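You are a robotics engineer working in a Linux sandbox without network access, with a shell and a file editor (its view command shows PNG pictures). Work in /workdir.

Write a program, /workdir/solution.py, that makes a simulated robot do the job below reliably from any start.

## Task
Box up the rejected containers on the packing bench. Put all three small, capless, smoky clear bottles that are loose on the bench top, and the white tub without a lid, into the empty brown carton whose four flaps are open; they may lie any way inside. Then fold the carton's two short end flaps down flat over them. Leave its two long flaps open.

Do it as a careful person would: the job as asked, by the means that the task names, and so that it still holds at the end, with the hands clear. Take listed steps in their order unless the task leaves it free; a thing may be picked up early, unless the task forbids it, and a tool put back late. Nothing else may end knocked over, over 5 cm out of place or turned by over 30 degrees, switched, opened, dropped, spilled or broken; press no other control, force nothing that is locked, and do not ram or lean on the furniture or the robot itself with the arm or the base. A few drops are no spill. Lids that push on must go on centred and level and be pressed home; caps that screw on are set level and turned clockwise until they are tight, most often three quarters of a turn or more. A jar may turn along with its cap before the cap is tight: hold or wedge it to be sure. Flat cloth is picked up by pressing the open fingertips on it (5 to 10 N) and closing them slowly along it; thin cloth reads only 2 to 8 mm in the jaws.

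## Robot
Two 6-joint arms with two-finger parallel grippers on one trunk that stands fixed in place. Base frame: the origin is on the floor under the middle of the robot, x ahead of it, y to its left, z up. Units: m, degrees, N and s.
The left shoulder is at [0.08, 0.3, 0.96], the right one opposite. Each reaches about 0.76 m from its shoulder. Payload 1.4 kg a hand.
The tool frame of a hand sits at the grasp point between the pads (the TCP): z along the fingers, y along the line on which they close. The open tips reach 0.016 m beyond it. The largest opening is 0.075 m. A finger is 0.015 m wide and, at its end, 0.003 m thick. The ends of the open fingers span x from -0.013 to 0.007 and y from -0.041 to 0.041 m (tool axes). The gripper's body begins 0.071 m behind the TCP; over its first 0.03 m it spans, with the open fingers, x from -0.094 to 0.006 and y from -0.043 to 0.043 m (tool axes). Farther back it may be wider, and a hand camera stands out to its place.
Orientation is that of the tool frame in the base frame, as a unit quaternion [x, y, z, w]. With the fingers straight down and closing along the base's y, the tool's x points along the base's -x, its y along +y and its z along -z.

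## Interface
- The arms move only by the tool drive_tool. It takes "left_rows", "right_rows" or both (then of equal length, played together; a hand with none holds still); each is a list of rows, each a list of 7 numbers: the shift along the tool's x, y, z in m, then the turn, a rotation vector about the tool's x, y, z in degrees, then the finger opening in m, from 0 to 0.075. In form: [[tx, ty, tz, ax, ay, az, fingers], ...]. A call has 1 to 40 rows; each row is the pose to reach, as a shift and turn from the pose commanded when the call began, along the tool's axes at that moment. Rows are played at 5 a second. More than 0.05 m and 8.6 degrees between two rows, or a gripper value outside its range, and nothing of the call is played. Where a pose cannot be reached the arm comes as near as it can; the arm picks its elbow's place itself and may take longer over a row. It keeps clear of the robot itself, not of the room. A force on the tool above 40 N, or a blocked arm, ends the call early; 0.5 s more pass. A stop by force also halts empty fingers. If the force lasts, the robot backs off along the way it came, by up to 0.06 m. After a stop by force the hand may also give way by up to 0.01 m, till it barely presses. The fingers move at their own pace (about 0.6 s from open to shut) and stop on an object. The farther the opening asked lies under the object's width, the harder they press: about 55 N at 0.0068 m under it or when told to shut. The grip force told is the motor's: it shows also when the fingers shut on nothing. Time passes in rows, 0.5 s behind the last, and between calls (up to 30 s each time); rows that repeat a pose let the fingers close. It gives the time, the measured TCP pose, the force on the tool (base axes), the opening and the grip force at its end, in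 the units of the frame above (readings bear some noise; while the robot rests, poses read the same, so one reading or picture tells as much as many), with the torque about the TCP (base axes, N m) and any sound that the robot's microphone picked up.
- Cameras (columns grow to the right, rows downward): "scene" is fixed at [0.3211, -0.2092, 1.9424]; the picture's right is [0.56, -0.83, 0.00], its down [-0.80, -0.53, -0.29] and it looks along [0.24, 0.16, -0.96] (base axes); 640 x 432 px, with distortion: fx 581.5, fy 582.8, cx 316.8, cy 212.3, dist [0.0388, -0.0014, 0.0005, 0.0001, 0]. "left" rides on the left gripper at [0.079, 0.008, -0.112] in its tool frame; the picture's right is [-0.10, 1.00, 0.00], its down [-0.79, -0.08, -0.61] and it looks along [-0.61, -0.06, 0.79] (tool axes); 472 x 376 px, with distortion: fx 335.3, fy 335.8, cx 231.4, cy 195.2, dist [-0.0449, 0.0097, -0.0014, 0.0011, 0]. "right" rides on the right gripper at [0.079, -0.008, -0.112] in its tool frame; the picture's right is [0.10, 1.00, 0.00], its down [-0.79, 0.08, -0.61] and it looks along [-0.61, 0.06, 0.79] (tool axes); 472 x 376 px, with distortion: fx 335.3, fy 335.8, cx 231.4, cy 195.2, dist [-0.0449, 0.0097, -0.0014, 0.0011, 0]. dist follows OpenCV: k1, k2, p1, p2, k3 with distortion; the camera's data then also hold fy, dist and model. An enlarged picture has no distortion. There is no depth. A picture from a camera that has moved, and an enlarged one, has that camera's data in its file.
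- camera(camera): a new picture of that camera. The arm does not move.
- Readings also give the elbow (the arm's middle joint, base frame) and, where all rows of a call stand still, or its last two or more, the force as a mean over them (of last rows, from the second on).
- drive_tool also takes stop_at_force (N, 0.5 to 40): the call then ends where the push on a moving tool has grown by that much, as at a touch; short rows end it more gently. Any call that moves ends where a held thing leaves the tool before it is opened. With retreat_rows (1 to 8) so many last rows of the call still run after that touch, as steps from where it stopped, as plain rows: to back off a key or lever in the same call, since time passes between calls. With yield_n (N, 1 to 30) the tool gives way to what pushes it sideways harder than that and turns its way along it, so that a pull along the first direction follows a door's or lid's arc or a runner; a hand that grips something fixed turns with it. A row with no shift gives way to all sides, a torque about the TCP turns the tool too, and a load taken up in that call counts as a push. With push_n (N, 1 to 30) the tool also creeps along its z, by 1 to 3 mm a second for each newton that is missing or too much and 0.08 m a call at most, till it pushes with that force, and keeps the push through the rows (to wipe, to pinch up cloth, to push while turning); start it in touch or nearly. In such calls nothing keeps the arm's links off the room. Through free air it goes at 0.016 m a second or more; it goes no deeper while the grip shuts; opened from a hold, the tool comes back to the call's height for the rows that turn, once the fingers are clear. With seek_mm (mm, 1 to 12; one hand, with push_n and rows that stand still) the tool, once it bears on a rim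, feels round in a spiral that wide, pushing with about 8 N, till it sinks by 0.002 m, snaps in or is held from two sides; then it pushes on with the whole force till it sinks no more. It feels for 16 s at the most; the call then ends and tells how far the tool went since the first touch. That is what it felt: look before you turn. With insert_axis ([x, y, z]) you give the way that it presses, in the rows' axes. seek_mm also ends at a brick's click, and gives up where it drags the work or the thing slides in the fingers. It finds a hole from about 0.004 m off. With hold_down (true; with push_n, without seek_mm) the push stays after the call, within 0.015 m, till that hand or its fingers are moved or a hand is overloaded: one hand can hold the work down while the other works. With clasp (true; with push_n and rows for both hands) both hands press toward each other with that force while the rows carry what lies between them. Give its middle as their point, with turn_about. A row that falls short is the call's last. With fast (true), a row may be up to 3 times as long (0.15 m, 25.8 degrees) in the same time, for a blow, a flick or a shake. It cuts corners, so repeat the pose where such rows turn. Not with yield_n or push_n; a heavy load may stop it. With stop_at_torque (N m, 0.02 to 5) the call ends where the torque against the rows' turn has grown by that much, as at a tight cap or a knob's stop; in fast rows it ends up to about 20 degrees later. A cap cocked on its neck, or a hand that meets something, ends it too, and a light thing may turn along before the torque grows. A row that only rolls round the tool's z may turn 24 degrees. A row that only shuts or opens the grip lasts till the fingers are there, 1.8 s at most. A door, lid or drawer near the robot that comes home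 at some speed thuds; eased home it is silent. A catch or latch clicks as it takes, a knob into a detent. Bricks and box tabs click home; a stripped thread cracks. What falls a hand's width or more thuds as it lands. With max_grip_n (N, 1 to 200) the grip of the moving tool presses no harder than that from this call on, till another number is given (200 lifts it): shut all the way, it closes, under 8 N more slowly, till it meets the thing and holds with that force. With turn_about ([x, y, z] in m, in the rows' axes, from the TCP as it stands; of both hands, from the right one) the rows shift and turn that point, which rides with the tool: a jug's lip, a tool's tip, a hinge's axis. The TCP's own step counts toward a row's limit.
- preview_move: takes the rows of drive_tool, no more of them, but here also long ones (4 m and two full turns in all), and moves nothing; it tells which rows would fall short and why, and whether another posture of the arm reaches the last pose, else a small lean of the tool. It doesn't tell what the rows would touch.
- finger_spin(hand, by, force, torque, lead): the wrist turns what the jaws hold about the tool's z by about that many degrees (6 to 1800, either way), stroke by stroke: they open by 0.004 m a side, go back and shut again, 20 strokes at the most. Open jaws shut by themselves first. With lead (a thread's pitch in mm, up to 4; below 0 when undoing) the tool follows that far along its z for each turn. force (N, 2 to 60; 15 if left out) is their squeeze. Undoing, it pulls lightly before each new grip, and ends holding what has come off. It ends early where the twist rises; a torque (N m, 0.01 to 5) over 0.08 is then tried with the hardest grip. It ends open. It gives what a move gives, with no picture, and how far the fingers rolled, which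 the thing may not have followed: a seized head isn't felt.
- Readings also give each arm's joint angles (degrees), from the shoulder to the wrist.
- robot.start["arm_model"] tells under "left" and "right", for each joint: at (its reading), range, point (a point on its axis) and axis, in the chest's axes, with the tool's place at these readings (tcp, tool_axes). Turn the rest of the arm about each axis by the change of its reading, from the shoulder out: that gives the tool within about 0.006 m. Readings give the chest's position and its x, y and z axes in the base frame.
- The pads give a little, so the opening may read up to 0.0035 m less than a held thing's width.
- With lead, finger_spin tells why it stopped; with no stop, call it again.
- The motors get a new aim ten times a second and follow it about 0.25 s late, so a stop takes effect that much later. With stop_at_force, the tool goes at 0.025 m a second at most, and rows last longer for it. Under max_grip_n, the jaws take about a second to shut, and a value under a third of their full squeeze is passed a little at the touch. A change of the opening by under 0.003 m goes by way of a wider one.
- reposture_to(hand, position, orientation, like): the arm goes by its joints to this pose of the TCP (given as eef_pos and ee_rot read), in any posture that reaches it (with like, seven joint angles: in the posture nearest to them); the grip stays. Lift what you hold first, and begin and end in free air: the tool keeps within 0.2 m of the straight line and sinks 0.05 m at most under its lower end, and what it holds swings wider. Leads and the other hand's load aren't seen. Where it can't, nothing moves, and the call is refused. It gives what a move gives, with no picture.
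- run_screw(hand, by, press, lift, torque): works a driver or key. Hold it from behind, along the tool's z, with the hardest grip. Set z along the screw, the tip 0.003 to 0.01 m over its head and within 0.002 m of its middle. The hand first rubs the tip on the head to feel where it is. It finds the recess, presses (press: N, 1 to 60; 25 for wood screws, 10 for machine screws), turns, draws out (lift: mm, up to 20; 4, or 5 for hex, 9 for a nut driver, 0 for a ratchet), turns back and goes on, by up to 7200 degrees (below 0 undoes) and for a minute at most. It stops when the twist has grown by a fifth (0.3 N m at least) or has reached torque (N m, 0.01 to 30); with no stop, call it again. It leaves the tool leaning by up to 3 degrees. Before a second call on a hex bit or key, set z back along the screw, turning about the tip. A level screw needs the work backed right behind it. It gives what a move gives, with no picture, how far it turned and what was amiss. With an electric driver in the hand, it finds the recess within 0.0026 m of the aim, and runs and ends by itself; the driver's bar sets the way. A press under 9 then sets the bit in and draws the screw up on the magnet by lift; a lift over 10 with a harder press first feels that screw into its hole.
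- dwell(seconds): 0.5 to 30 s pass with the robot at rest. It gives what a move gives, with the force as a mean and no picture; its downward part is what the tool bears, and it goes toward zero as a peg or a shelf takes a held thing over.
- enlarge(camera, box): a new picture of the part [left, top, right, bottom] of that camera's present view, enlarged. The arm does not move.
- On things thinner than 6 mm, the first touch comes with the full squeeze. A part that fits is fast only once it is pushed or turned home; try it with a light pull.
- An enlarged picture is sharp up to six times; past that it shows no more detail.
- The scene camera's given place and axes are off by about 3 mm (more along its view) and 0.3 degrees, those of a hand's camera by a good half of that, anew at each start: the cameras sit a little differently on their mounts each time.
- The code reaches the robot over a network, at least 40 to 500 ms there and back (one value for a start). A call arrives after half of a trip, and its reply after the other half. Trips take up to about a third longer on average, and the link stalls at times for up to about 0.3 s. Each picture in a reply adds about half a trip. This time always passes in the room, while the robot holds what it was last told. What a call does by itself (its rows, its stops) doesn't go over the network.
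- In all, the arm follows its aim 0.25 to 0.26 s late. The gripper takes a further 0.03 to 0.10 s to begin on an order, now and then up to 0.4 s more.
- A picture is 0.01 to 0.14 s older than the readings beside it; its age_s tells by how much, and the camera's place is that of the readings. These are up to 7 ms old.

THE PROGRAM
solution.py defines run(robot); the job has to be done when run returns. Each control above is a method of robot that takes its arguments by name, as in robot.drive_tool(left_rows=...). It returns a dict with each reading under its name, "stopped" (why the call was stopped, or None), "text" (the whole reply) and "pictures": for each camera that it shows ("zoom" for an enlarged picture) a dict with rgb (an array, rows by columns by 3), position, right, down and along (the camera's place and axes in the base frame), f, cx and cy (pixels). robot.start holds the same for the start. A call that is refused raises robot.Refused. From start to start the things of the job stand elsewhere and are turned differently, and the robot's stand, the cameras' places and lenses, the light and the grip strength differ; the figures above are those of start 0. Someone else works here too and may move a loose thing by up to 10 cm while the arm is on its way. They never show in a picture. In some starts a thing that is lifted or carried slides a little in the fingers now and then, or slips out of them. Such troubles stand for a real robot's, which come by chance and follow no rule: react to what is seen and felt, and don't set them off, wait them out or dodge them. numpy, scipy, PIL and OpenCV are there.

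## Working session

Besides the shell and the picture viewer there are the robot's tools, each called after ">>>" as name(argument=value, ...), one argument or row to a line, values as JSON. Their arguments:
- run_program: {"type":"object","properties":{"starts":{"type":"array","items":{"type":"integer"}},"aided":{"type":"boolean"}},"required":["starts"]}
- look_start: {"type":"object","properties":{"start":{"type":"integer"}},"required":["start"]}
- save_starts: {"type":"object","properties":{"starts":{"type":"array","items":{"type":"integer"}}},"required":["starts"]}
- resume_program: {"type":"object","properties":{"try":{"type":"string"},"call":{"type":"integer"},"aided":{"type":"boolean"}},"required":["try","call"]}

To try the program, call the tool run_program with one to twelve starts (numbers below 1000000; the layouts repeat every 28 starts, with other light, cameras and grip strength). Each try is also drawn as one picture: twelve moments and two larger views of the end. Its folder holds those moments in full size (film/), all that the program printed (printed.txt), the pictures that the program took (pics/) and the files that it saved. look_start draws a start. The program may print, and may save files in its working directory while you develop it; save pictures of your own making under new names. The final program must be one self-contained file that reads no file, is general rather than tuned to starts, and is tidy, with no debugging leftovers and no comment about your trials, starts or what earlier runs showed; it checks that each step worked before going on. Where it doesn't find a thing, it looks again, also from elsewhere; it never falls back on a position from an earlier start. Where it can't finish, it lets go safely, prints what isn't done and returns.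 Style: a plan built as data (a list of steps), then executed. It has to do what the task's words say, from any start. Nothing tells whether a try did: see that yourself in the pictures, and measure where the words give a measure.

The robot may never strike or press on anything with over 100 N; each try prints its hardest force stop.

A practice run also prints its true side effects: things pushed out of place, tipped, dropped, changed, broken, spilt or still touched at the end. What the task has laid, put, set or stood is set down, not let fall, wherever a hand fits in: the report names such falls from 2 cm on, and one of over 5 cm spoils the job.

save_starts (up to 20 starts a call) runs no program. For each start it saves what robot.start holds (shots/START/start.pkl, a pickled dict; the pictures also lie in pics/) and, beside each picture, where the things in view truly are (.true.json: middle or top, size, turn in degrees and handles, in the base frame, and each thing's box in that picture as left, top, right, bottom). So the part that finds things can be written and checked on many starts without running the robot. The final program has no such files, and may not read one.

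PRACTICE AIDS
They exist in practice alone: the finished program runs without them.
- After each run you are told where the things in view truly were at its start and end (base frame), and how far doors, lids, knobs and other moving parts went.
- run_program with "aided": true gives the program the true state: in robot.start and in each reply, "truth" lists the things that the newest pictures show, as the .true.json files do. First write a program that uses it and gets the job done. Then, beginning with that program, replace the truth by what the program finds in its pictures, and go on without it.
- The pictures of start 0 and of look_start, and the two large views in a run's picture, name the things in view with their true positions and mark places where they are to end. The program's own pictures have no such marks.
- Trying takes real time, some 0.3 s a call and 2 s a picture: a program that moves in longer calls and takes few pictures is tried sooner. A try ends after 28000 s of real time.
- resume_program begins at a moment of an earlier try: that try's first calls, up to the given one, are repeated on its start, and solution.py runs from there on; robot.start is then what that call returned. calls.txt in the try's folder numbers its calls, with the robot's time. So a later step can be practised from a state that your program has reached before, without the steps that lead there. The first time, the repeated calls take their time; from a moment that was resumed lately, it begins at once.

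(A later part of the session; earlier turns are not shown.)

View /workdir/dev/v.png

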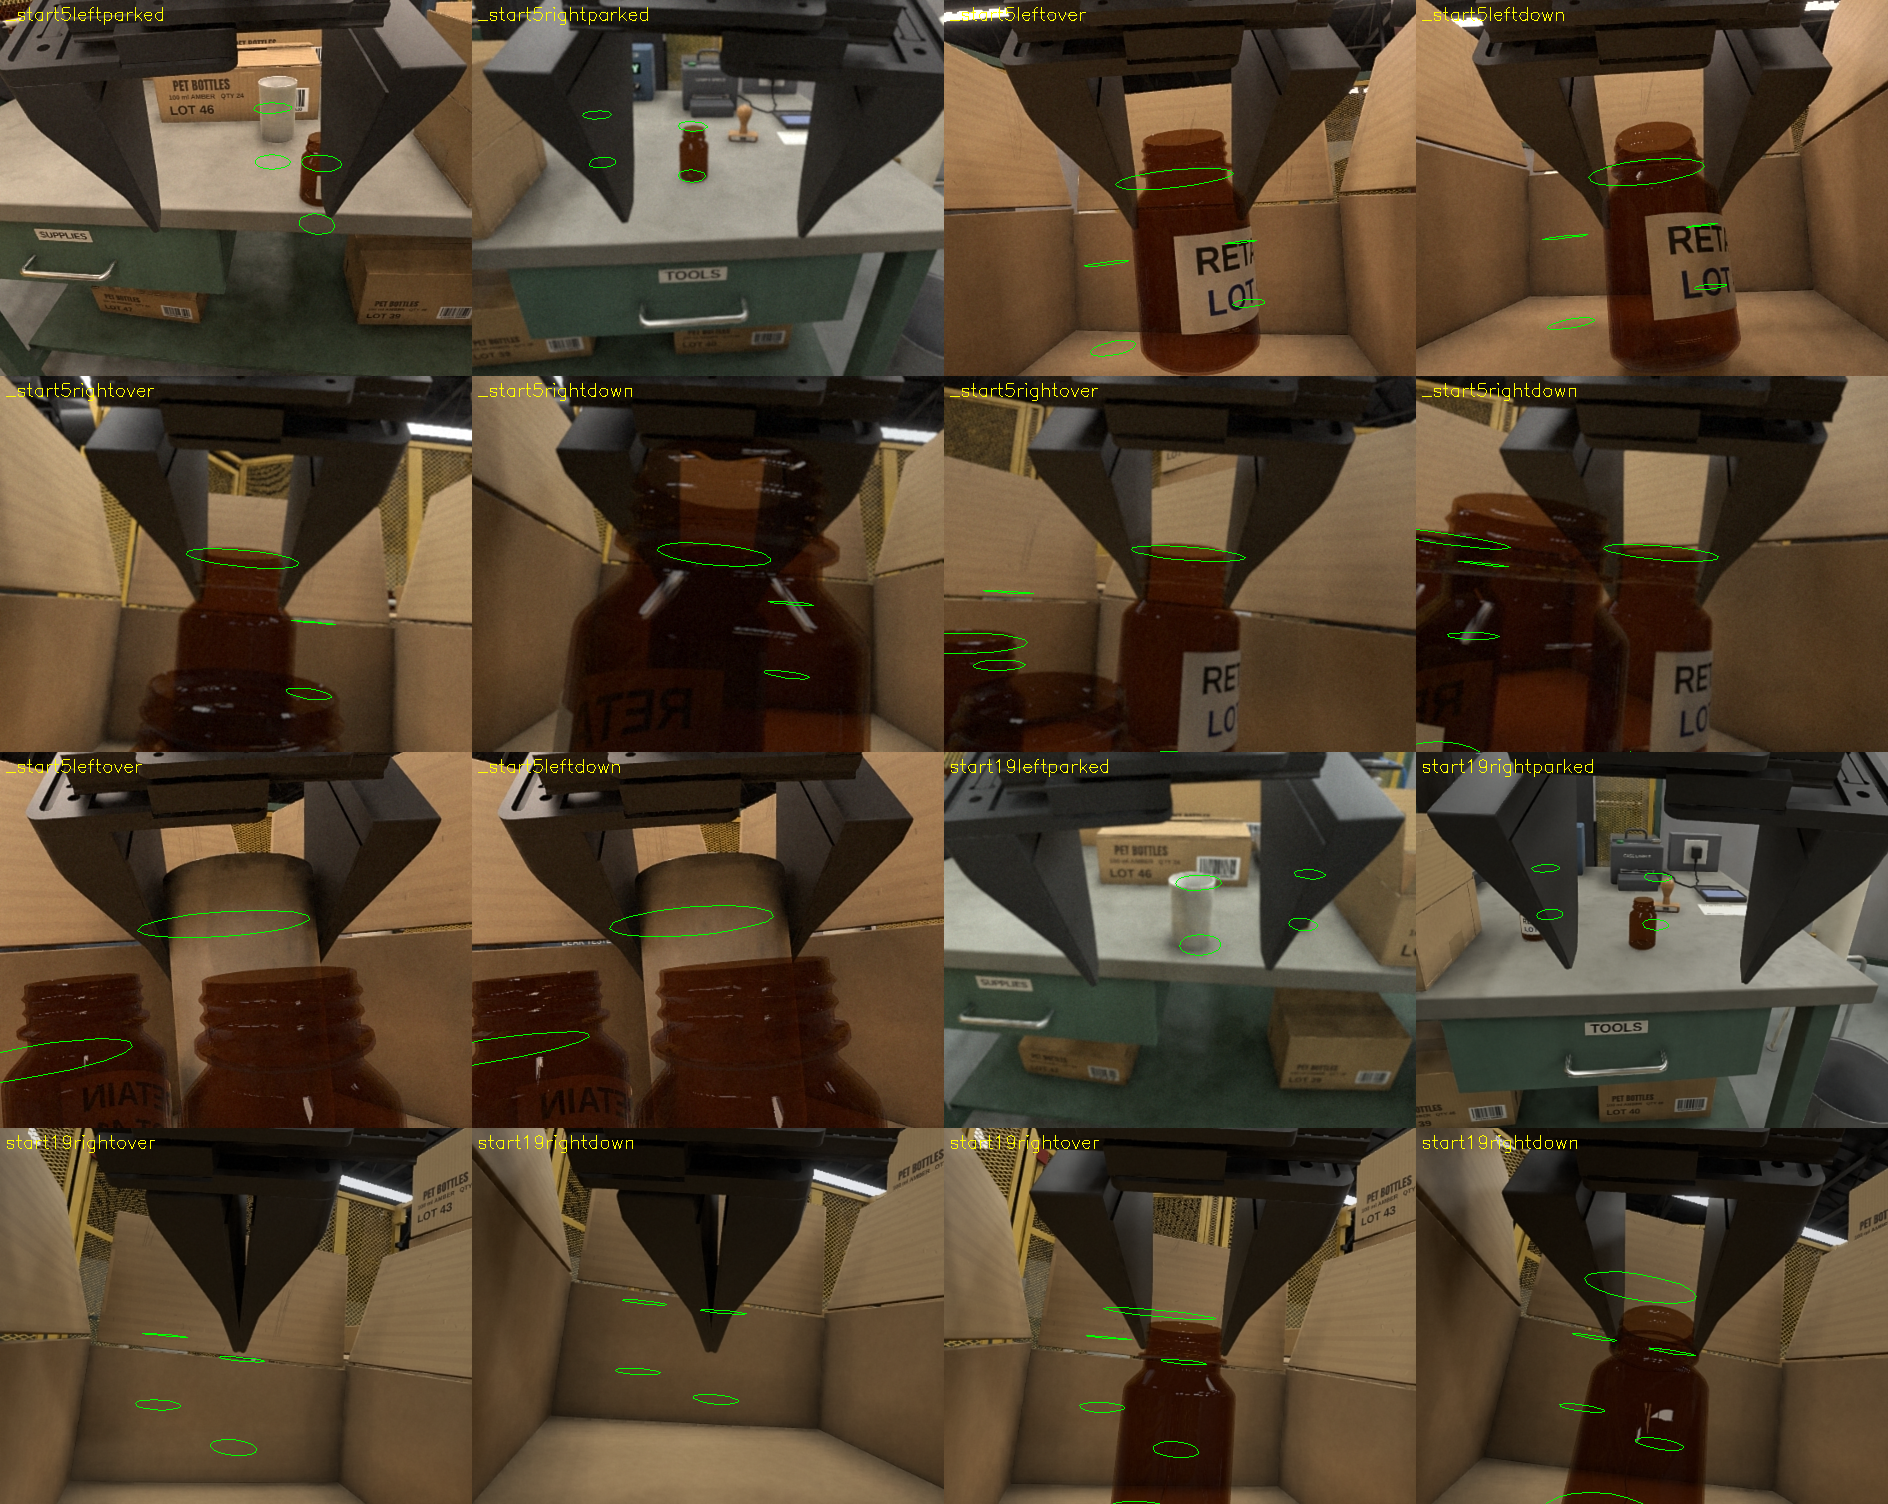

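```bash
cd /workdir; ls -la . dev runs; cat dev/core.py
```

```text
.:
total 56
drwxr-xr-x  7 agent agent  4096 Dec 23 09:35 .
drwxr-xr-x 22 root  root   4096 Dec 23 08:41 ..
drwxr-xr-x  2 agent agent  4096 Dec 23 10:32 dev
drwxr-xr-x  2 agent agent  4096 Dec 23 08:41 pics
drwxr-xr-x  6 agent agent  4096 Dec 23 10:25 runs
drwxr-xr-x 42 agent agent  4096 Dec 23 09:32 shots
-rw-r--r--  1 agent agent 26523 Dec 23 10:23 solution.py
drwxr-xr-x  3 agent agent  4096 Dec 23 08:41 start0

dev:
total 15716
drwxr-xr-x 2 agent agent    4096 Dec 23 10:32 .
drwxr-xr-x 7 agent agent    4096 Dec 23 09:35 ..
-rw-r--r-- 1 agent agent    2108 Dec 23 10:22 a.txt
-rw-r--r-- 1 agent agent    2130 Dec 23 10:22 b.txt
-rw-r--r-- 1 agent agent   11654 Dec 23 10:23 core.py
-rw-r--r-- 1 agent agent    1900 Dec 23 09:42 dbg.py
-rw-r--r-- 1 agent agent    1113 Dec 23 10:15 e1.py
-rw-r--r-- 1 agent agent     863 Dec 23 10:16 e2.py
-rw-r--r-- 1 agent agent     948 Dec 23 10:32 e3.py
-rw-r--r-- 1 agent agent    4128 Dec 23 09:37 kin.py
-rw-r--r-- 1 agent agent     675 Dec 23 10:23 layouts.py
-rw-r--r-- 1 agent agent    2615 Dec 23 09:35 lib0.py
-rw-r--r-- 1 agent agent 2367666 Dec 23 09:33 m0.png
-rw-r--r-- 1 agent agent 2380609 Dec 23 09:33 m1.png
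-rw-r--r-- 1 agent agent 2418579 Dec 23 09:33 m2.png
-rw-r--r-- 1 agent agent 2359254 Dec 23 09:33 m3.png
-rw-r--r-- 1 agent agent 2434852 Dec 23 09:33 m4.png
-rw-r--r-- 1 agent agent     616 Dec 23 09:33 mont.py
-rw-r--r-- 1 agent agent    1337 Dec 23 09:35 p1.py
-rw-r--r-- 1 agent agent    1532 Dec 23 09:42 p2.py
-rw-r--r-- 1 agent agent    5255 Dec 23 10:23 p3.py
-rw-r--r-- 1 agent agent    1239 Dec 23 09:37 s1.py
-rw-r--r-- 1 agent agent     953 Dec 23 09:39 s2.py
-rw-r--r-- 1 agent agent    1165 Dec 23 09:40 s3.py
-rw-r--r-- 1 agent agent    2400 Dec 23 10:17 s4.py
-rw-r--r-- 1 agent agent    1382 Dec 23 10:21 s5.py
-rw-r--r-- 1 agent agent    1068 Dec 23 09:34 tab.py
-rw-r--r-- 1 agent agent 4005548 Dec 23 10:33 v.png
-rw-r--r-- 1 agent agent    7039 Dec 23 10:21 world.py

runs:
total 24
drwxr-xr-x 6 agent agent 4096 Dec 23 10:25 .
drwxr-xr-x 7 agent agent 4096 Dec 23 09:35 ..
drwxr-xr-x 4 agent agent 4096 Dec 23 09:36 003_start7
drwxr-xr-x 4 agent agent 4096 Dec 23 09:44 004_start22
drwxr-xr-x 4 agent agent 4096 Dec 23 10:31 005_start19
drwxr-xr-x 4 agent agent 4096 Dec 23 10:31 005_start5
import numpy as np
import cv2
from scipy.optimize import minimize
from scipy.spatial.transform import Rotation

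UP = np.array([0.0, 0.0, 1.0])
BENCH_Z = 0.82
SIDES = {"left": 1, "right": -1}
UPPER_ARM, FOREARM, WRIST_LINK, TCP_AHEAD, TCP_ASIDE = 0.264, 0.2522, 0.0739, 0.1663, 0.044
JOINT_LOW = np.radians([-120, -80, 11, -70, -84, -114])
JOINT_HIGH = np.radians([120, 110, 155, 98, 84, 114])
JOINT_LEVER = np.array([0.55, 0.55, 0.4, 0.25, 0.17, 0.12])
OPEN = 0.075


def unit(v):
    return v / np.linalg.norm(v, axis=-1, keepdims=True)


def dot(a, b):
    return (a * b).sum(-1)


def turn(axis, degrees):
    a = np.radians(np.asarray(degrees, float))
    i, j = {"x": (1, 2), "y": (2, 0), "z": (0, 1)}[axis]
    m = np.broadcast_to(np.eye(3), a.shape + (3, 3)).copy()
    m[..., i, i] = m[..., j, j] = np.cos(a)
    m[..., j, i], m[..., i, j] = np.sin(a), -np.sin(a)
    return m


def tool_axes(heading, pitch, roll=0.0):
    return turn("z", heading) @ turn("y", 180 - np.asarray(pitch, float)) @ turn("z", roll)


def forward(side, q):
    c, s = np.cos(q[..., :1]), np.sin(q[..., :1])
    out, across = np.concatenate([c, s, 0 * c], -1), np.concatenate([-s, c, 0 * c], -1)
    lean = np.cumsum(q[..., 1:4], -1)[..., None]
    links = np.sin(lean) * out[..., None, :] + np.cos(lean) * UP
    base = np.array([0.06, 0.3 * SIDES[side], 0.96]) + 0 * out
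    shoulder = base + 0.02 * out
    elbow = shoulder + UPPER_ARM * links[..., 0, :]
    knuckle = elbow + FOREARM * links[..., 1, :]
    wrist = knuckle + WRIST_LINK * links[..., 2, :]
    under = np.cross(across, links[..., 2, :])
    z = np.cos(q[..., 4:5]) * links[..., 2, :] + np.sin(q[..., 4:5]) * across
    x = np.cos(q[..., 5:]) * under + np.sin(q[..., 5:]) * np.cross(z, under)
    origins = np.stack([base, shoulder, elbow, knuckle, wrist, wrist], -2)
    axes = np.stack([UP + 0 * out, across, across, across, -under, z], -2)
    return wrist + TCP_AHEAD * z + TCP_ASIDE * x, np.stack([x, np.cross(z, x), z], -1), origins, axes


def inverse(side, p, rot):
    x, z = rot[..., 0], rot[..., 2]
    wrist = p - TCP_AHEAD * z - TCP_ASIDE * x - [0.06, 0.3 * SIDES[side], 0.96]
    out = unit(wrist * [1, 1, 0])
    across = np.cross(UP, out)
    link = unit(z - dot(z, across)[..., None] * across)
    knuckle = wrist - WRIST_LINK * link - 0.02 * out
    cosine = (dot(knuckle, knuckle) - UPPER_ARM ** 2 - FOREARM ** 2) / (2 * UPPER_ARM * FOREARM)
    elbow = np.arccos(np.clip(cosine, -1, 1))
    shoulder = (np.arctan2(dot(knuckle, out), knuckle[..., 2])
                - np.arctan2(FOREARM * np.sin(elbow), UPPER_ARM + FOREARM * np.cos(elbow)))
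    under = np.cross(across, link)
    q = np.stack(np.broadcast_arrays(
        np.arctan2(out[..., 1], out[..., 0]), shoulder, elbow,
        np.arctan2(dot(link, out), link[..., 2]) % (2 * np.pi) - shoulder - elbow,
        np.arcsin(dot(z, across)), np.arctan2(dot(np.cross(under, x), z), dot(under, x))), -1)
    return q, ((q >= JOINT_LOW) & (q <= JOINT_HIGH)).all(-1)


def hand_spheres(side, opening):
    outline = [(0.016, -0.008, 0.003), (0.002, -0.017, 0.006), (-0.014, -0.029, 0.010),
               (-0.030, -0.047, 0.016), (-0.047, -0.091, 0.024), (-0.066, -0.094, 0.024)]
    spheres = [(x, sign * (opening / 2 + thick - 0.002), z, 0.002) for sign in (-1, 1)
               for z, back, thick in outline for x in np.linspace(0.005, back + 0.002, int(-back / 0.02) + 2)]
    spheres += [(x, y, -0.075, 0.012) for x in np.linspace(-0.004, -0.084, 5) for y in (-0.033, 0.033)]
    spheres += [(x, y, -0.075, 0.012) for x in (-0.004, -0.084) for y in (-0.011, 0.011)]
    spheres += [(-0.044, 0, z, 0.031) for z in np.linspace(-0.1, -0.17, 4)] + [(-0.08, 0, -0.098, 0.018)]
    spheres += [(x, 0.006 * SIDES[side], -0.121, 0.006) for x in np.linspace(0, 0.064, 5)]
    return np.array(spheres + [(0.086, 0.008 * SIDES[side], -0.12, 0.017)])


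def arm_spheres(side, q, hand):
    p, rot, origins, axes = forward(side, q)
    elbow, knuckle, wrist = (origins[..., k:k + 1, :] for k in (2, 3, 4))
    share = np.linspace(0, 1, 8)[:, None]
    centres = [p[..., None, :] + hand[:, :3] @ np.swapaxes(rot, -1, -2),
               wrist + 0.052 * axes[..., 4:5, :], (wrist + knuckle) / 2, knuckle + share * (elbow - knuckle)]
    radii = np.r_[hand[:, 3], 0.036, 0.034, np.full(8, 0.033)]
    joints = np.r_[np.full(len(hand), 6), 4, 4, np.full(8, 3)]
    return np.concatenate(centres, -2), radii, joints, origins, axes


class Solid:
    def __init__(self, centre, axes, half, is_round=False):
        self.centre, self.axes, self.half, self.is_round = np.array(centre, float), axes, np.array(half), is_round

    def distance(self, points):
        local = (points - self.centre) @ self.axes
        over = np.abs(local) - self.half
        if self.is_round:
            over[..., 0] = np.hypot(local[..., 0], local[..., 1]) - self.half[0]
            over[..., 1] = -1
        a, b, c = over[..., 0], over[..., 1], over[..., 2]
        inside = np.minimum(np.maximum(np.maximum(a, b), c), 0)
        return np.sqrt(np.maximum(a, 0) ** 2 + np.maximum(b, 0) ** 2 + np.maximum(c, 0) ** 2) + inside


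def clearance(side, q, hand, solids):
    centres, radii = arm_spheres(side, q, hand)[:2]
    return np.min([(s.distance(centres) - radii).min(-1) for s in solids], 0)


def resample(path, count):
    length = np.r_[0, np.cumsum(np.linalg.norm(np.diff(path, axis=0) * JOINT_LEVER, axis=1) + 1e-9)]
    return np.stack([np.interp(np.linspace(0, length[-1], count), length, joint) for joint in path.T], -1)


def relax(side, path, hand, solids):
    soft, weight = 0.006, 2e-3

    def cost(flat):
        q = np.vstack([path[0], flat.reshape(-1, 6) / JOINT_LEVER, path[-1]])
        step = np.diff(q * JOINT_LEVER, axis=0)
        centres, radii, joints, origins, axes = arm_spheres(side, q[1:-1], hand)
        total, push = (step ** 2).sum(), np.zeros_like(centres)
        for solid in solids:
            gap = solid.distance(centres) - radii
            near = gap < 0.06
            if near.any():
                penalty = weight * np.exp(-gap[near] / soft)
                probes = solid.distance(centres[near] + 1e-5 * np.eye(3)[:, None]).T
                normal = (probes - solid.distance(centres[near])[:, None]) / 1e-5
                total += penalty.sum()
                push[near] -= normal * penalty[:, None] / soft
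        moved = (joints > np.arange(6)[:, None]).astype(float)
        torque = moved @ np.cross(centres, push) - np.cross(origins, moved @ push)
        return 100 * total, 100 * (2 * (step[:-1] - step[1:]) + dot(torque, axes) / JOINT_LEVER).ravel()

    bounds = list(zip(JOINT_LOW * JOINT_LEVER, JOINT_HIGH * JOINT_LEVER)) * (len(path) - 2)
    best = minimize(cost, (path[1:-1] * JOINT_LEVER).ravel(), jac=True, method="L-BFGS-B", bounds=bounds,
                    options={"maxiter": 120, "ftol": 1e-5})
    return np.vstack([path[0], best.x.reshape(-1, 6) / JOINT_LEVER, path[-1]])


def raised(side, q, hand, height):
    tries = q - np.radians(np.arange(0, 50.0, 2))[:, None] * [0, 1, 0, 0, 0, 0]
    centres, radii = arm_spheres(side, tries, hand)[:2]
    lowest = (centres[..., 2] - radii).min(-1)
    return tries[np.argmax(np.minimum(lowest, height))]


def plan_path(side, start, goal, hand, solids):
    ends = clearance(side, np.array([start, goal]), hand, solids).min()
    straight = np.linspace(start, goal, 80)
    best, best_gap = straight, clearance(side, straight, hand, solids).min()
    for height in (1.05, 1.12):
        if best_gap > min(0.02, ends - 0.003):
            break
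        guess = np.array([start, raised(side, start, hand, height), raised(side, goal, hand, height), goal])
        path = resample(relax(side, resample(guess, 50), hand, solids), 200)
        gap = clearance(side, path, hand, solids).min()
        if gap > best_gap:
            best, best_gap = path, gap
    return best, best_gap


def angle_between(a, b):
    return np.degrees(Rotation.from_matrix(np.swapaxes(a, -1, -2) @ b).magnitude())


class Arms:
    def __init__(self, robot):
        self.robot, self.reply = robot, robot.start
        self.aim = {side: self.measured(side) for side in SIDES}
        self.opening = {side: OPEN for side in SIDES}

    def measured(self, side):
        return (np.array(self.reply[side + "_eef_pos"]),
                Rotation.from_quat(self.reply[side + "_ee_rot"]).as_matrix())

    def joints(self, side):
        return inverse(side, *self.aim[side])[0]

    def play(self, poses, openings=None, **options):
        self.opening.update(openings or {})
        count = max(len(p) for p, _ in poses.values())
        for first in range(0, count, 40):
            rows = {}
            for side, (p, rot) in poses.items():
                index = np.minimum(np.arange(first, min(first + 40, count)), len(p) - 1)
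                p0, rot0 = self.aim[side]
                turns = Rotation.from_matrix(rot0.T @ rot[index]).as_rotvec(degrees=True)
                rows[side + "_rows"] = np.c_[(p[index] - p0) @ rot0, turns,
                                             np.full(len(index), self.opening[side])].tolist()
                self.aim[side] = p[index[-1]], rot[index[-1]]
            self.reply = self.robot.drive_tool(**rows, **options)
            if self.reply["stopped"] or "out of reach" in self.reply["text"]:
                print('STOP', self.reply["stopped"], [l for l in self.reply["text"].split('\n') if 'reach' in l])
                self.aim.update({side: self.measured(side) for side in poses})
                return False
        return True

    def follow(self, paths, step=0.03, **options):
        poses = {}
        for side, path in paths.items():
            p, rot = forward(side, resample(path, 300))[:2]
            effort = np.cumsum(np.maximum(np.linalg.norm(np.diff(p, axis=0), axis=1) / step,
                                          angle_between(rot[:-1], rot[1:]) / min(7.0, 220 * step)))
            count = int(effort[-1]) + 3
            marks = np.interp(np.arange(1, count + 1), [0, 2, count - 2, count],
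                              np.array([0, 1, count - 3, count - 2]) / (count - 2)) if count > 4 else np.arange(1, count + 1) / count
            index = np.minimum(np.searchsorted(effort, marks * effort[-1]) + 1, len(p) - 1)
            index[-1] = len(p) - 1
            poses[side] = p[index], rot[index]
        return self.play(poses, **options)

    def line(self, goals, step=0.015, hold=0, **options):
        poses = {}
        count = max(max(np.linalg.norm(p - self.aim[s][0]) / step, angle_between(self.aim[s][1], rot) / 5)
                    for s, (p, rot) in goals.items())
        share = np.minimum(np.arange(1, int(count) + 2 + hold) / (int(count) + 1), 1)[:, None]
        for side, (p, rot) in goals.items():
            p0, rot0 = self.aim[side]
            twist = Rotation.from_matrix(rot0.T @ rot).as_rotvec()
            poses[side] = p0 + share * (p - p0), rot0 @ Rotation.from_rotvec(share * twist).as_matrix()
        return self.play(poses, **options)

    def grip(self, openings, rows=1, **options):
        return self.line({side: self.aim[side] for side in openings}, hold=rows - 1, openings=openings, **options)

    def settle(self, goals, step=0.012, tolerance=0.002, tries=3):
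        for _ in range(tries):
            errors = {side: p - self.measured(side)[0] for side, (p, _) in goals.items()}
            if max(np.linalg.norm(e) for e in errors.values()) < tolerance:
                break
            if not self.line({side: (self.aim[side][0] + errors[side], goals[side][1]) for side in goals}, step):
                return False
        return True
```

```bash
cd /workdir; cat dev/world.py; cat dev/dbg.py; cat dev/layouts.py; cat dev/p3.py
```

```text
WALL_LONG, WALL_SHORT, FLAP, FLOOR_Z = 0.153, 0.103, 0.101, BENCH_Z + 0.004
SHAPES = {"bottle": (0.0232, 0.085, 0.036), "tub": (0.031, 0.097, 0.062)}
SLOTS = {"bottle": [(-0.02, -0.045), (0.02, -0.095)], "tub": [(0.045, 0.0)]}
BENCH = Solid([0.95, 0, BENCH_Z - 0.1], np.eye(3), (0.52, 1.5, 0.1))


class Carton:
    WALLS = [(90, WALL_LONG, WALL_SHORT, 0.1), (-90, WALL_LONG, WALL_SHORT, 0.1),
             (180, WALL_SHORT, WALL_LONG, 0.105), (0, WALL_SHORT, WALL_LONG, 0.105)]

    def __init__(self, x, y, yaw, flaps):
        self.origin, self.yaw, self.flaps = np.array([x, y, 0.0]), yaw, list(flaps)
        self.axes = turn("z", yaw)

    def local(self, points):
        return (points - self.origin) @ self.axes

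    def world(self, points):
        return self.origin + np.asarray(points) @ self.axes.T

    def solids(self):
        walls, flaps = [], []
        for (facing, out, half, height), angle in zip(self.WALLS, self.flaps):
            wall = turn("z", self.yaw + facing)
            flap = wall @ turn("y", angle - 90)
            hinge = self.origin + out * wall[:, 0] + (BENCH_Z + height) * UP
            walls.append(Solid(hinge - height / 2 * UP, wall, (0.002, half, height / 2)))
            flaps.append(Solid(hinge + FLAP / 2 * flap[:, 2], flap, (0.002, half, FLAP / 2)))
        return walls + flaps

    def holds(self, item):
        u, v, _ = self.local(item.centre)
        return abs(u) < WALL_SHORT and abs(v) < WALL_LONG


class Item:
    def __init__(self, kind, centre, axis=UP):
        self.kind, self.centre, self.axis = kind, np.array(centre, float), np.array(axis, float)
        self.radius, self.length, self.top_width = SHAPES[kind]
        self.upright = abs(self.axis[2]) > 0.7

    def solid(self, shrink=0.0):
        x = unit(np.cross(self.axis, [0.8, 0.1, 0.6]))
        return Solid(self.centre, np.c_[x, np.cross(self.axis, x), self.axis],
                     np.array([self.radius, self.radius, self.length / 2]) - shrink, True)

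    def in_hand(self, p, rot):
        return Item(self.kind, (self.centre - p) @ rot, self.axis @ rot)

    def spheres(self):
        solid, reach = self.solid(), self.length / 2
        around = np.radians(np.arange(0, 360, 60))
        rim = np.c_[np.cos(around), np.sin(around)] * (self.radius - 0.008)
        local = [(0, 0, z, self.radius) for z in np.array([-1, 0, 1]) * (reach - self.radius)]
        local = np.array(local + [(x, y, z, 0.008) for x, y in rim for z in (0.008 - reach, reach - 0.008)])
        return np.c_[self.centre + local[:, :3] @ solid.axes.T, local[:, 3]]


def grid(*ranges):
    return np.stack(np.meshgrid(*ranges, indexing="ij"), -1).reshape(-1, len(ranges)).T


def pose_gaps(side, p, rot, hand, solids):
    q, reachable = inverse(side, p, rot)
    gaps = np.full(len(p), -1.0)
    if reachable.any():
        gaps[reachable] = clearance(side, q[reachable], hand, solids)
    return gaps


APPROACH, LIFT, GOOD_GAP = 0.07, 0.03, 0.022


def grasp_options(side, item, solids):
    if item.upright:
        heading, pitch = grid(np.arange(-90, 91, 5), np.arange(40, 81, 4))
        p = np.tile(item.centre + (item.length / 2 - 0.007) * UP, (len(pitch), 1))
        shoulder = item.centre - [0.06, 0.3 * SIDES[side], 0]
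        cost = 1e-4 * np.abs(heading - np.degrees(np.arctan2(shoulder[1], shoulder[0]))) / 2
    else:
        flip, skew, pitch = grid([0, 180], np.arange(-30, 31, 5), np.arange(20, 61, 8))
        heading = np.degrees(np.arctan2(item.axis[1], item.axis[0])) + flip + skew
        p = np.tile(item.centre + 0.004 * UP, (len(pitch), 1))
        cost = 4e-4 * np.abs(skew)
    rot, hand = tool_axes(heading, pitch), hand_spheres(side, OPEN)
    shifts = [LIFT * UP] + [-back * rot[:, :, 2] for back in (0, APPROACH / 2, APPROACH)]
    gaps = np.min([pose_gaps(side, p + shift, rot, hand, solids) for shift in shifts], 0)
    gaps[pose_gaps(side, p, rot, hand, [BENCH]) < 0.003] = -1
    score = np.minimum(gaps, GOOD_GAP) - cost
    best = [np.argmax(np.where(pitch == value, score, -9)) for value in np.unique(pitch)]
    return [(score[k], p[k], rot[k]) for k in best if gaps[k] > -0.5]


def best_place(side, load, upright, opening, carton, packed):
    sign = SIDES[side]
    hand, spheres = hand_spheres(side, opening), load.spheres()
    walls, others = carton.solids(), [other.solid(0.004) for other in packed]
    slots = np.array(SLOTS[load.kind]) * [1, sign]

    def rate(options):
        u, v, heading, pitch, drop = options
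        rot = tool_axes(heading, pitch)
        rise = np.abs((rot @ load.axis)[:, 2])
        tilt = np.degrees(np.arccos(np.minimum(rise, 1)))
        height = FLOOR_Z + rise * load.length / 2 + np.sin(np.radians(tilt)) * load.radius + drop
        p = carton.world(np.c_[u, v, height]) - rot @ load.centre
        gaps = np.minimum(pose_gaps(side, p, rot, hand, walls + others),
                          pose_gaps(side, p + LIFT * UP, rot, hand, walls))
        body = p[:, None] + spheres[:, :3] @ np.swapaxes(rot, 1, 2)
        for solid in walls + others:
            gaps = np.minimum(gaps, (solid.distance(body) - spheres[:, 3]).min(-1))
        astray = np.linalg.norm(np.c_[u, v][:, None] - slots, axis=-1).min(-1)
        cost = 0.1 * astray + 0.3 * drop + upright * (2e-4 * tilt + 1e-3 * np.maximum(tilt - 14, 0))
        return np.minimum(gaps, GOOD_GAP) - cost, gaps, p, rot

    random = np.random.default_rng(0)
    low = np.array([-0.07, -0.12, -100, 30, 0])[:, None]
    high = np.array([0.07, 0.12, 100, 75, 0.0 if upright else 0.025])[:, None]
    options = low + (high - low) * random.random((5, 3000))
    options[2] = -sign * (options[2] + 100) / 2
    for spread in (0.08, 0.05, 0.03, 0.015, 0):
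        score, gaps, p, rot = rate(options)
        order = np.argsort(-score)
        elite = options[:, order[:25]]
        scatter = np.repeat(elite, 20, 1) + spread * (high - low) * random.normal(size=(5, 500))
        options = np.c_[elite, np.clip(scatter, low, high)]
    return score[order[0]], p[order[0]], rot[order[0]], gaps[order[0]]


def release_opening(item):
    return min(OPEN, (item.top_width if item.upright else 2 * item.radius) + 0.018)


def plan_transfer(item, carton, items):
    others = [other for other in items if other is not item]
    solids = carton.solids() + [other.solid() for other in others]
    packed = [other for other in others if carton.holds(other)]
    side = "left" if carton.local(item.centre)[1] > 0 else "right"
    options = sorted(grasp_options(side, item, solids), key=lambda option: -option[0])
    best = None
    for score, p, rot in options:
        if best is None or score > best["score"]:
            place = best_place(side, item.in_hand(p, rot), item.upright, release_opening(item), carton, packed)
            if best is None or min(score, place[0]) > best["score"]:
                best = {"score": min(score, place[0]), "side": side, "item": item, "grasp": (p, rot),
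                        "place": place[1:3], "pick_score": score, "place_gap": place[3]}
    return best

import pickle, time
LOG=[]
def project(pic,P):
    P=np.asarray(P,float)-pic['position']
    x=P@pic['right'];y=P@pic['down'];z=P@pic['along']
    x=x/z;y=y/z
    if 'dist' in pic and pic['dist'] is not None:
        k1,k2,p1,p2,k3=pic['dist']; r2=x*x+y*y; g=1+k1*r2+k2*r2**2+k3*r2**3
        x,y=x*g+2*p1*x*y+p2*(r2+2*x*x), y*g+p1*(r2+2*y*y)+2*p2*x*y
    return np.stack([pic['cx']+pic['f']*x,pic['cy']+pic.get('fy',pic['f'])*y],-1)
def report(A,tag,sides=('left','right')):
    for s in sides:
        p,R=A.measured(s); r=A.reply
        print(tag,s,'t',r['t'],'aim',np.round(A.aim[s][0],3),'err',np.round((p-A.aim[s][0])*1e3,1),'rot',np.round(Rotation.from_matrix(R@A.aim[s][1].T).as_rotvec(degrees=True),1),'F',r[s+'_contact_force'],'open',r[s+'_opening'],r[s+'_finger_force'])
def snap(A,cam,tag=''):
    r=A.robot.camera(camera=cam); LOG.append((tag,cam,r,A.reply)); return r
def zoom(A,c,half=60,tag=''):
    u,v=project(A.robot.start['pictures']['scene'],c)
    r=A.robot.enlarge(camera='scene',box=[int(max(0,u-half*1.45)),int(max(0,v-half)),int(min(639,u+half*1.45)),int(min(431,v+half))])
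    LOG.append((tag,'zoom',r,A.reply)); return r
def truth_solids(truth):
    S=[BENCH]
    for t in truth:
        if t['name']=='bench carton': S+=carton_solids(*t['centre'][:2],t['yaw']%180-90)
        if 'bottle' in t['name'] or 'tub' in t['name']: S.append(Solid(t['centre'],np.eye(3),np.array(t['size'])/2,True))
    return S
def flaps(r,tag=''):
    print(tag,[(t['name'][6:],t.get('now',t['centre']),t.get('yaw','')) for t in r['truth'] if 'bench carton' in t['name']])
def goto(A,goals,S):
    paths={}
    for s,(p,R) in goals.items():
        q,ok=inverse(s,np.array(p,float),R); assert ok,(s,p,np.degrees(q))
        t=time.time(); paths[s],gap=plan_path(s,A.joints(s),q,hand_spheres(s,A.opening[s]),S); print('plan',s,'gap %.3f'%gap,'%.1fs'%(time.time()-t))
    return A.follow(paths)
import json

def load_layout(i):
    th={}
    for c in ['scene','left','right']:
        for t in json.load(open(f'shots/{i}/pics/000_{c}.true.json'))['things']:
            th[(t['name'],tuple(t['centre']))]=t
    return list(th.values())
def from_truth(th):
    c=[t for t in th if t['name']=='bench carton'][0]
    fl=(103,100,109,106) if c['yaw']<0 else (100,103,106,109)
    return Carton(*c['centre'][:2],c['yaw']%180-90,fl),[Item('bottle' if 'bottle' in t['name'] else 'tub',t['centre']) for t in th if 'bottle' in t['name'] or 'tub' in t['name']]
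def hp(R):
    z=R[:,2]; return int(round(np.degrees(np.arctan2(z[1],z[0])))),int(round(np.degrees(np.arccos(-z[2]))))
def tstate(r,carton,items):
    th=r['truth']
    c=[t for t in th if t['name']=='bench carton'][0]
    fl={}
    for t in th:
        if t['name'].startswith('bench carton') and 'flap' in t['name']:
            d=np.array(t['pivot'])-c['centre']
            fl[(0 if d[1]>0 else 1) if 'short' in t['name'] else (2 if d[0]<0 else 3)]=t['now']
    C=Carton(*c['centre'][:2],c['yaw']%180-90,[fl.get(k,[101,101,107,107][k]) for k in range(4)])
    its=[]
    for t in th:
        if 'bottle' in t['name'] or 'tub' in t['name']:
            its.append(Item('bottle' if 'bottle' in t['name'] else 'tub',t['centre']))
            if t['tilt']>5: print('TILTED',t)
    print('state',np.round(C.origin,3),C.yaw,C.flaps,[(i.kind[0],i.centre.tolist()) for i in its])
    return C,its
def run(robot):
    try: run2(robot)
    finally: pickle.dump(LOG,open('log.pkl','wb'))
def run2(robot):
    A=Arms(robot); V=lambda *a:np.array(a,float)
    PARK={s:(V(0.27,0.4*SIDES[s],1.0),tool_axes(10*SIDES[s],25)) for s in SIDES}
    goto(A,PARK,[BENCH])
    C,items=tstate(snap(A,'scene','parked'),None,None)
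    snap(A,'left','parked');snap(A,'right','parked')
    for it in items: zoom(A,it.centre,37,'item')
    zoom(A,C.origin+0.92*UP,125,'carton')
    def slide(d):
        S=C.solids()+[k.solid() for k in items]+[BENCH]
        g={}
        for s,k in(('left',0),('right',1)):
            f=C.solids()[4+k]; g[s]=(f.centre+f.axes[:,2]*(FLAP/2-0.012)-0.02*C.axes[:,0],tool_axes(C.yaw-5*SIDES[s],60))
        A.opening.update(left=0.055,right=0.055)
        goto(A,{s:(p+0.045*UP,R) for s,(p,R) in g.items()},S)
        A.line(g); report(A,'pinch'); snap(A,'left','pinch')
        A.grip({s:0 for s in SIDES},max_grip_n=15); report(A,'pinched')
        A.line({s:(p+d,R) for s,(p,R) in g.items()},step=0.008); report(A,'slid')
        A.grip({s:0.04 for s in SIDES})
        A.line({s:(p+d+0.055*UP,R) for s,(p,R) in g.items()})
        C.origin=C.origin+d
        goto(A,PARK,C.solids()+[k.solid() for k in items]+[BENCH])
    home=C.origin.copy()
    if C.origin[0]>0.615:
        slide(-C.axes[:,0]*(C.origin[0]-0.603)); C,items=tstate(snap(A,'scene','parked'),C,items)
    for attempt in range(7):
        loose=[it for it in items if not C.holds(it)]
        if not loose: break
        def ease(it):
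            side="left" if C.local(it.centre)[1]>0 else "right"
            o=grasp_options(side,it,C.solids()+[k.solid() for k in items if k is not it])
            return max([a[0]-0.0005*max(0,hp(a[2])[1]-56) for a in o]+[-1])-0.002*(it.kind=='tub')
        it=max(loose,key=ease); b=plan_transfer(it,C,items); s=b['side']; p,R=b['grasp']
        print('ITEM',it.kind,it.centre,s,hp(R),'pick %.3f place %.3f'%(b['pick_score'],b['place_gap']),hp(b['place'][1]))
        S=C.solids()+[k.solid() for k in items if k is not it]+[BENCH]
        A.opening[s]=OPEN
        pre=(p-APPROACH*R[:,2],R)
        goto(A,{s:pre},S+[it.solid()]); report(A,'pre',[s])
        r=snap(A,s,'pre')
        now=[t for t in r['truth'] if it.kind in t['name'] and np.linalg.norm(np.array(t['centre'])-it.centre)<0.006]
        if now:
            A.settle({s:(p,R)}); report(A,'at',[s]); print(' goal err',(A.measured(s)[0]-p).round(4)); snap(A,s,'at')
            A.grip({s:0},max_grip_n=15); report(A,'grip',[s]); snap(A,s,'grip')
            load=it.in_hand(*A.measured(s)); w=A.reply[s+'_opening']
            _,p2,R2,gap=best_place(s,load,True,release_opening(it),C,[k for k in items if C.holds(k)])
            path,g=plan_path(s,inverse(s,p+LIFT*UP,R)[0],inverse(s,p2+LIFT*UP,R2)[0],np.r_[hand_spheres(s,w),load.spheres()],S)
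            print(' place',C.local(p2+R2@load.centre).round(3),hp(R2),'gap %.3f path %.3f'%(gap,g))
            ok=A.line({s:(p+LIFT*UP,R)}); report(A,'lift',[s]); snap(A,s,'lift')
            ok=ok and A.follow({s:path},step=0.022); report(A,'over',[s]); snap(A,s,'over')
            if ok:
                A.settle({s:(p2,R2)},tries=2); report(A,'down',[s]); print(' goal err',(A.measured(s)[0]-p2).round(4)); snap(A,s,'down')
                flaps(zoom(A,C.origin+0.92*UP,125,'down'))
                A.grip({s:release_opening(it)}); A.line({s:(p2+LIFT*UP,R2)})
                S.append(Item(it.kind,p2+R2@load.centre).solid())
        else: print('MOVED')
        goto(A,{s:PARK[s]},S)
        C,items=tstate(snap(A,'scene','parked'),C,items)
    zoom(A,C.origin+0.92*UP,125,'carton')
    if np.linalg.norm(home-C.origin)>0.02:
        slide(home-C.origin); C,items=tstate(snap(A,'scene','parked'),C,items)
    A.opening.update(left=0,right=0)
    def pose(s,ang,rad=0.08,off=0.012):
        sg=SIDES[s]; a=np.radians(ang)
        tip=C.world(V(0,sg*(0.153-rad*np.cos(a)+off*np.sin(a)),0.92+rad*np.sin(a)+off*np.cos(a)))
        R=tool_axes(-sg*50,np.interp(ang,[0,100],[54,70]))
        return tip-0.016*R[:,2],R
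    goto(A,{s:pose(s,118) for s in SIDES},C.solids()+[BENCH])
    arc={s:[pose(s,a) for a in np.r_[np.arange(114,-9,-4),-8,-8]] for s in SIDES}
    A.play({s:(np.array([a[0] for a in arc[s]]),np.array([a[1] for a in arc[s]])) for s in SIDES}); report(A,'folded')
    A.line({s:pose(s,45) for s in SIDES}); C.flaps[:2]=5,5
    goto(A,PARK,C.solids()+[BENCH]); tstate(snap(A,'scene','end'),C,items); zoom(A,C.origin+0.92*UP,125,'end')
```

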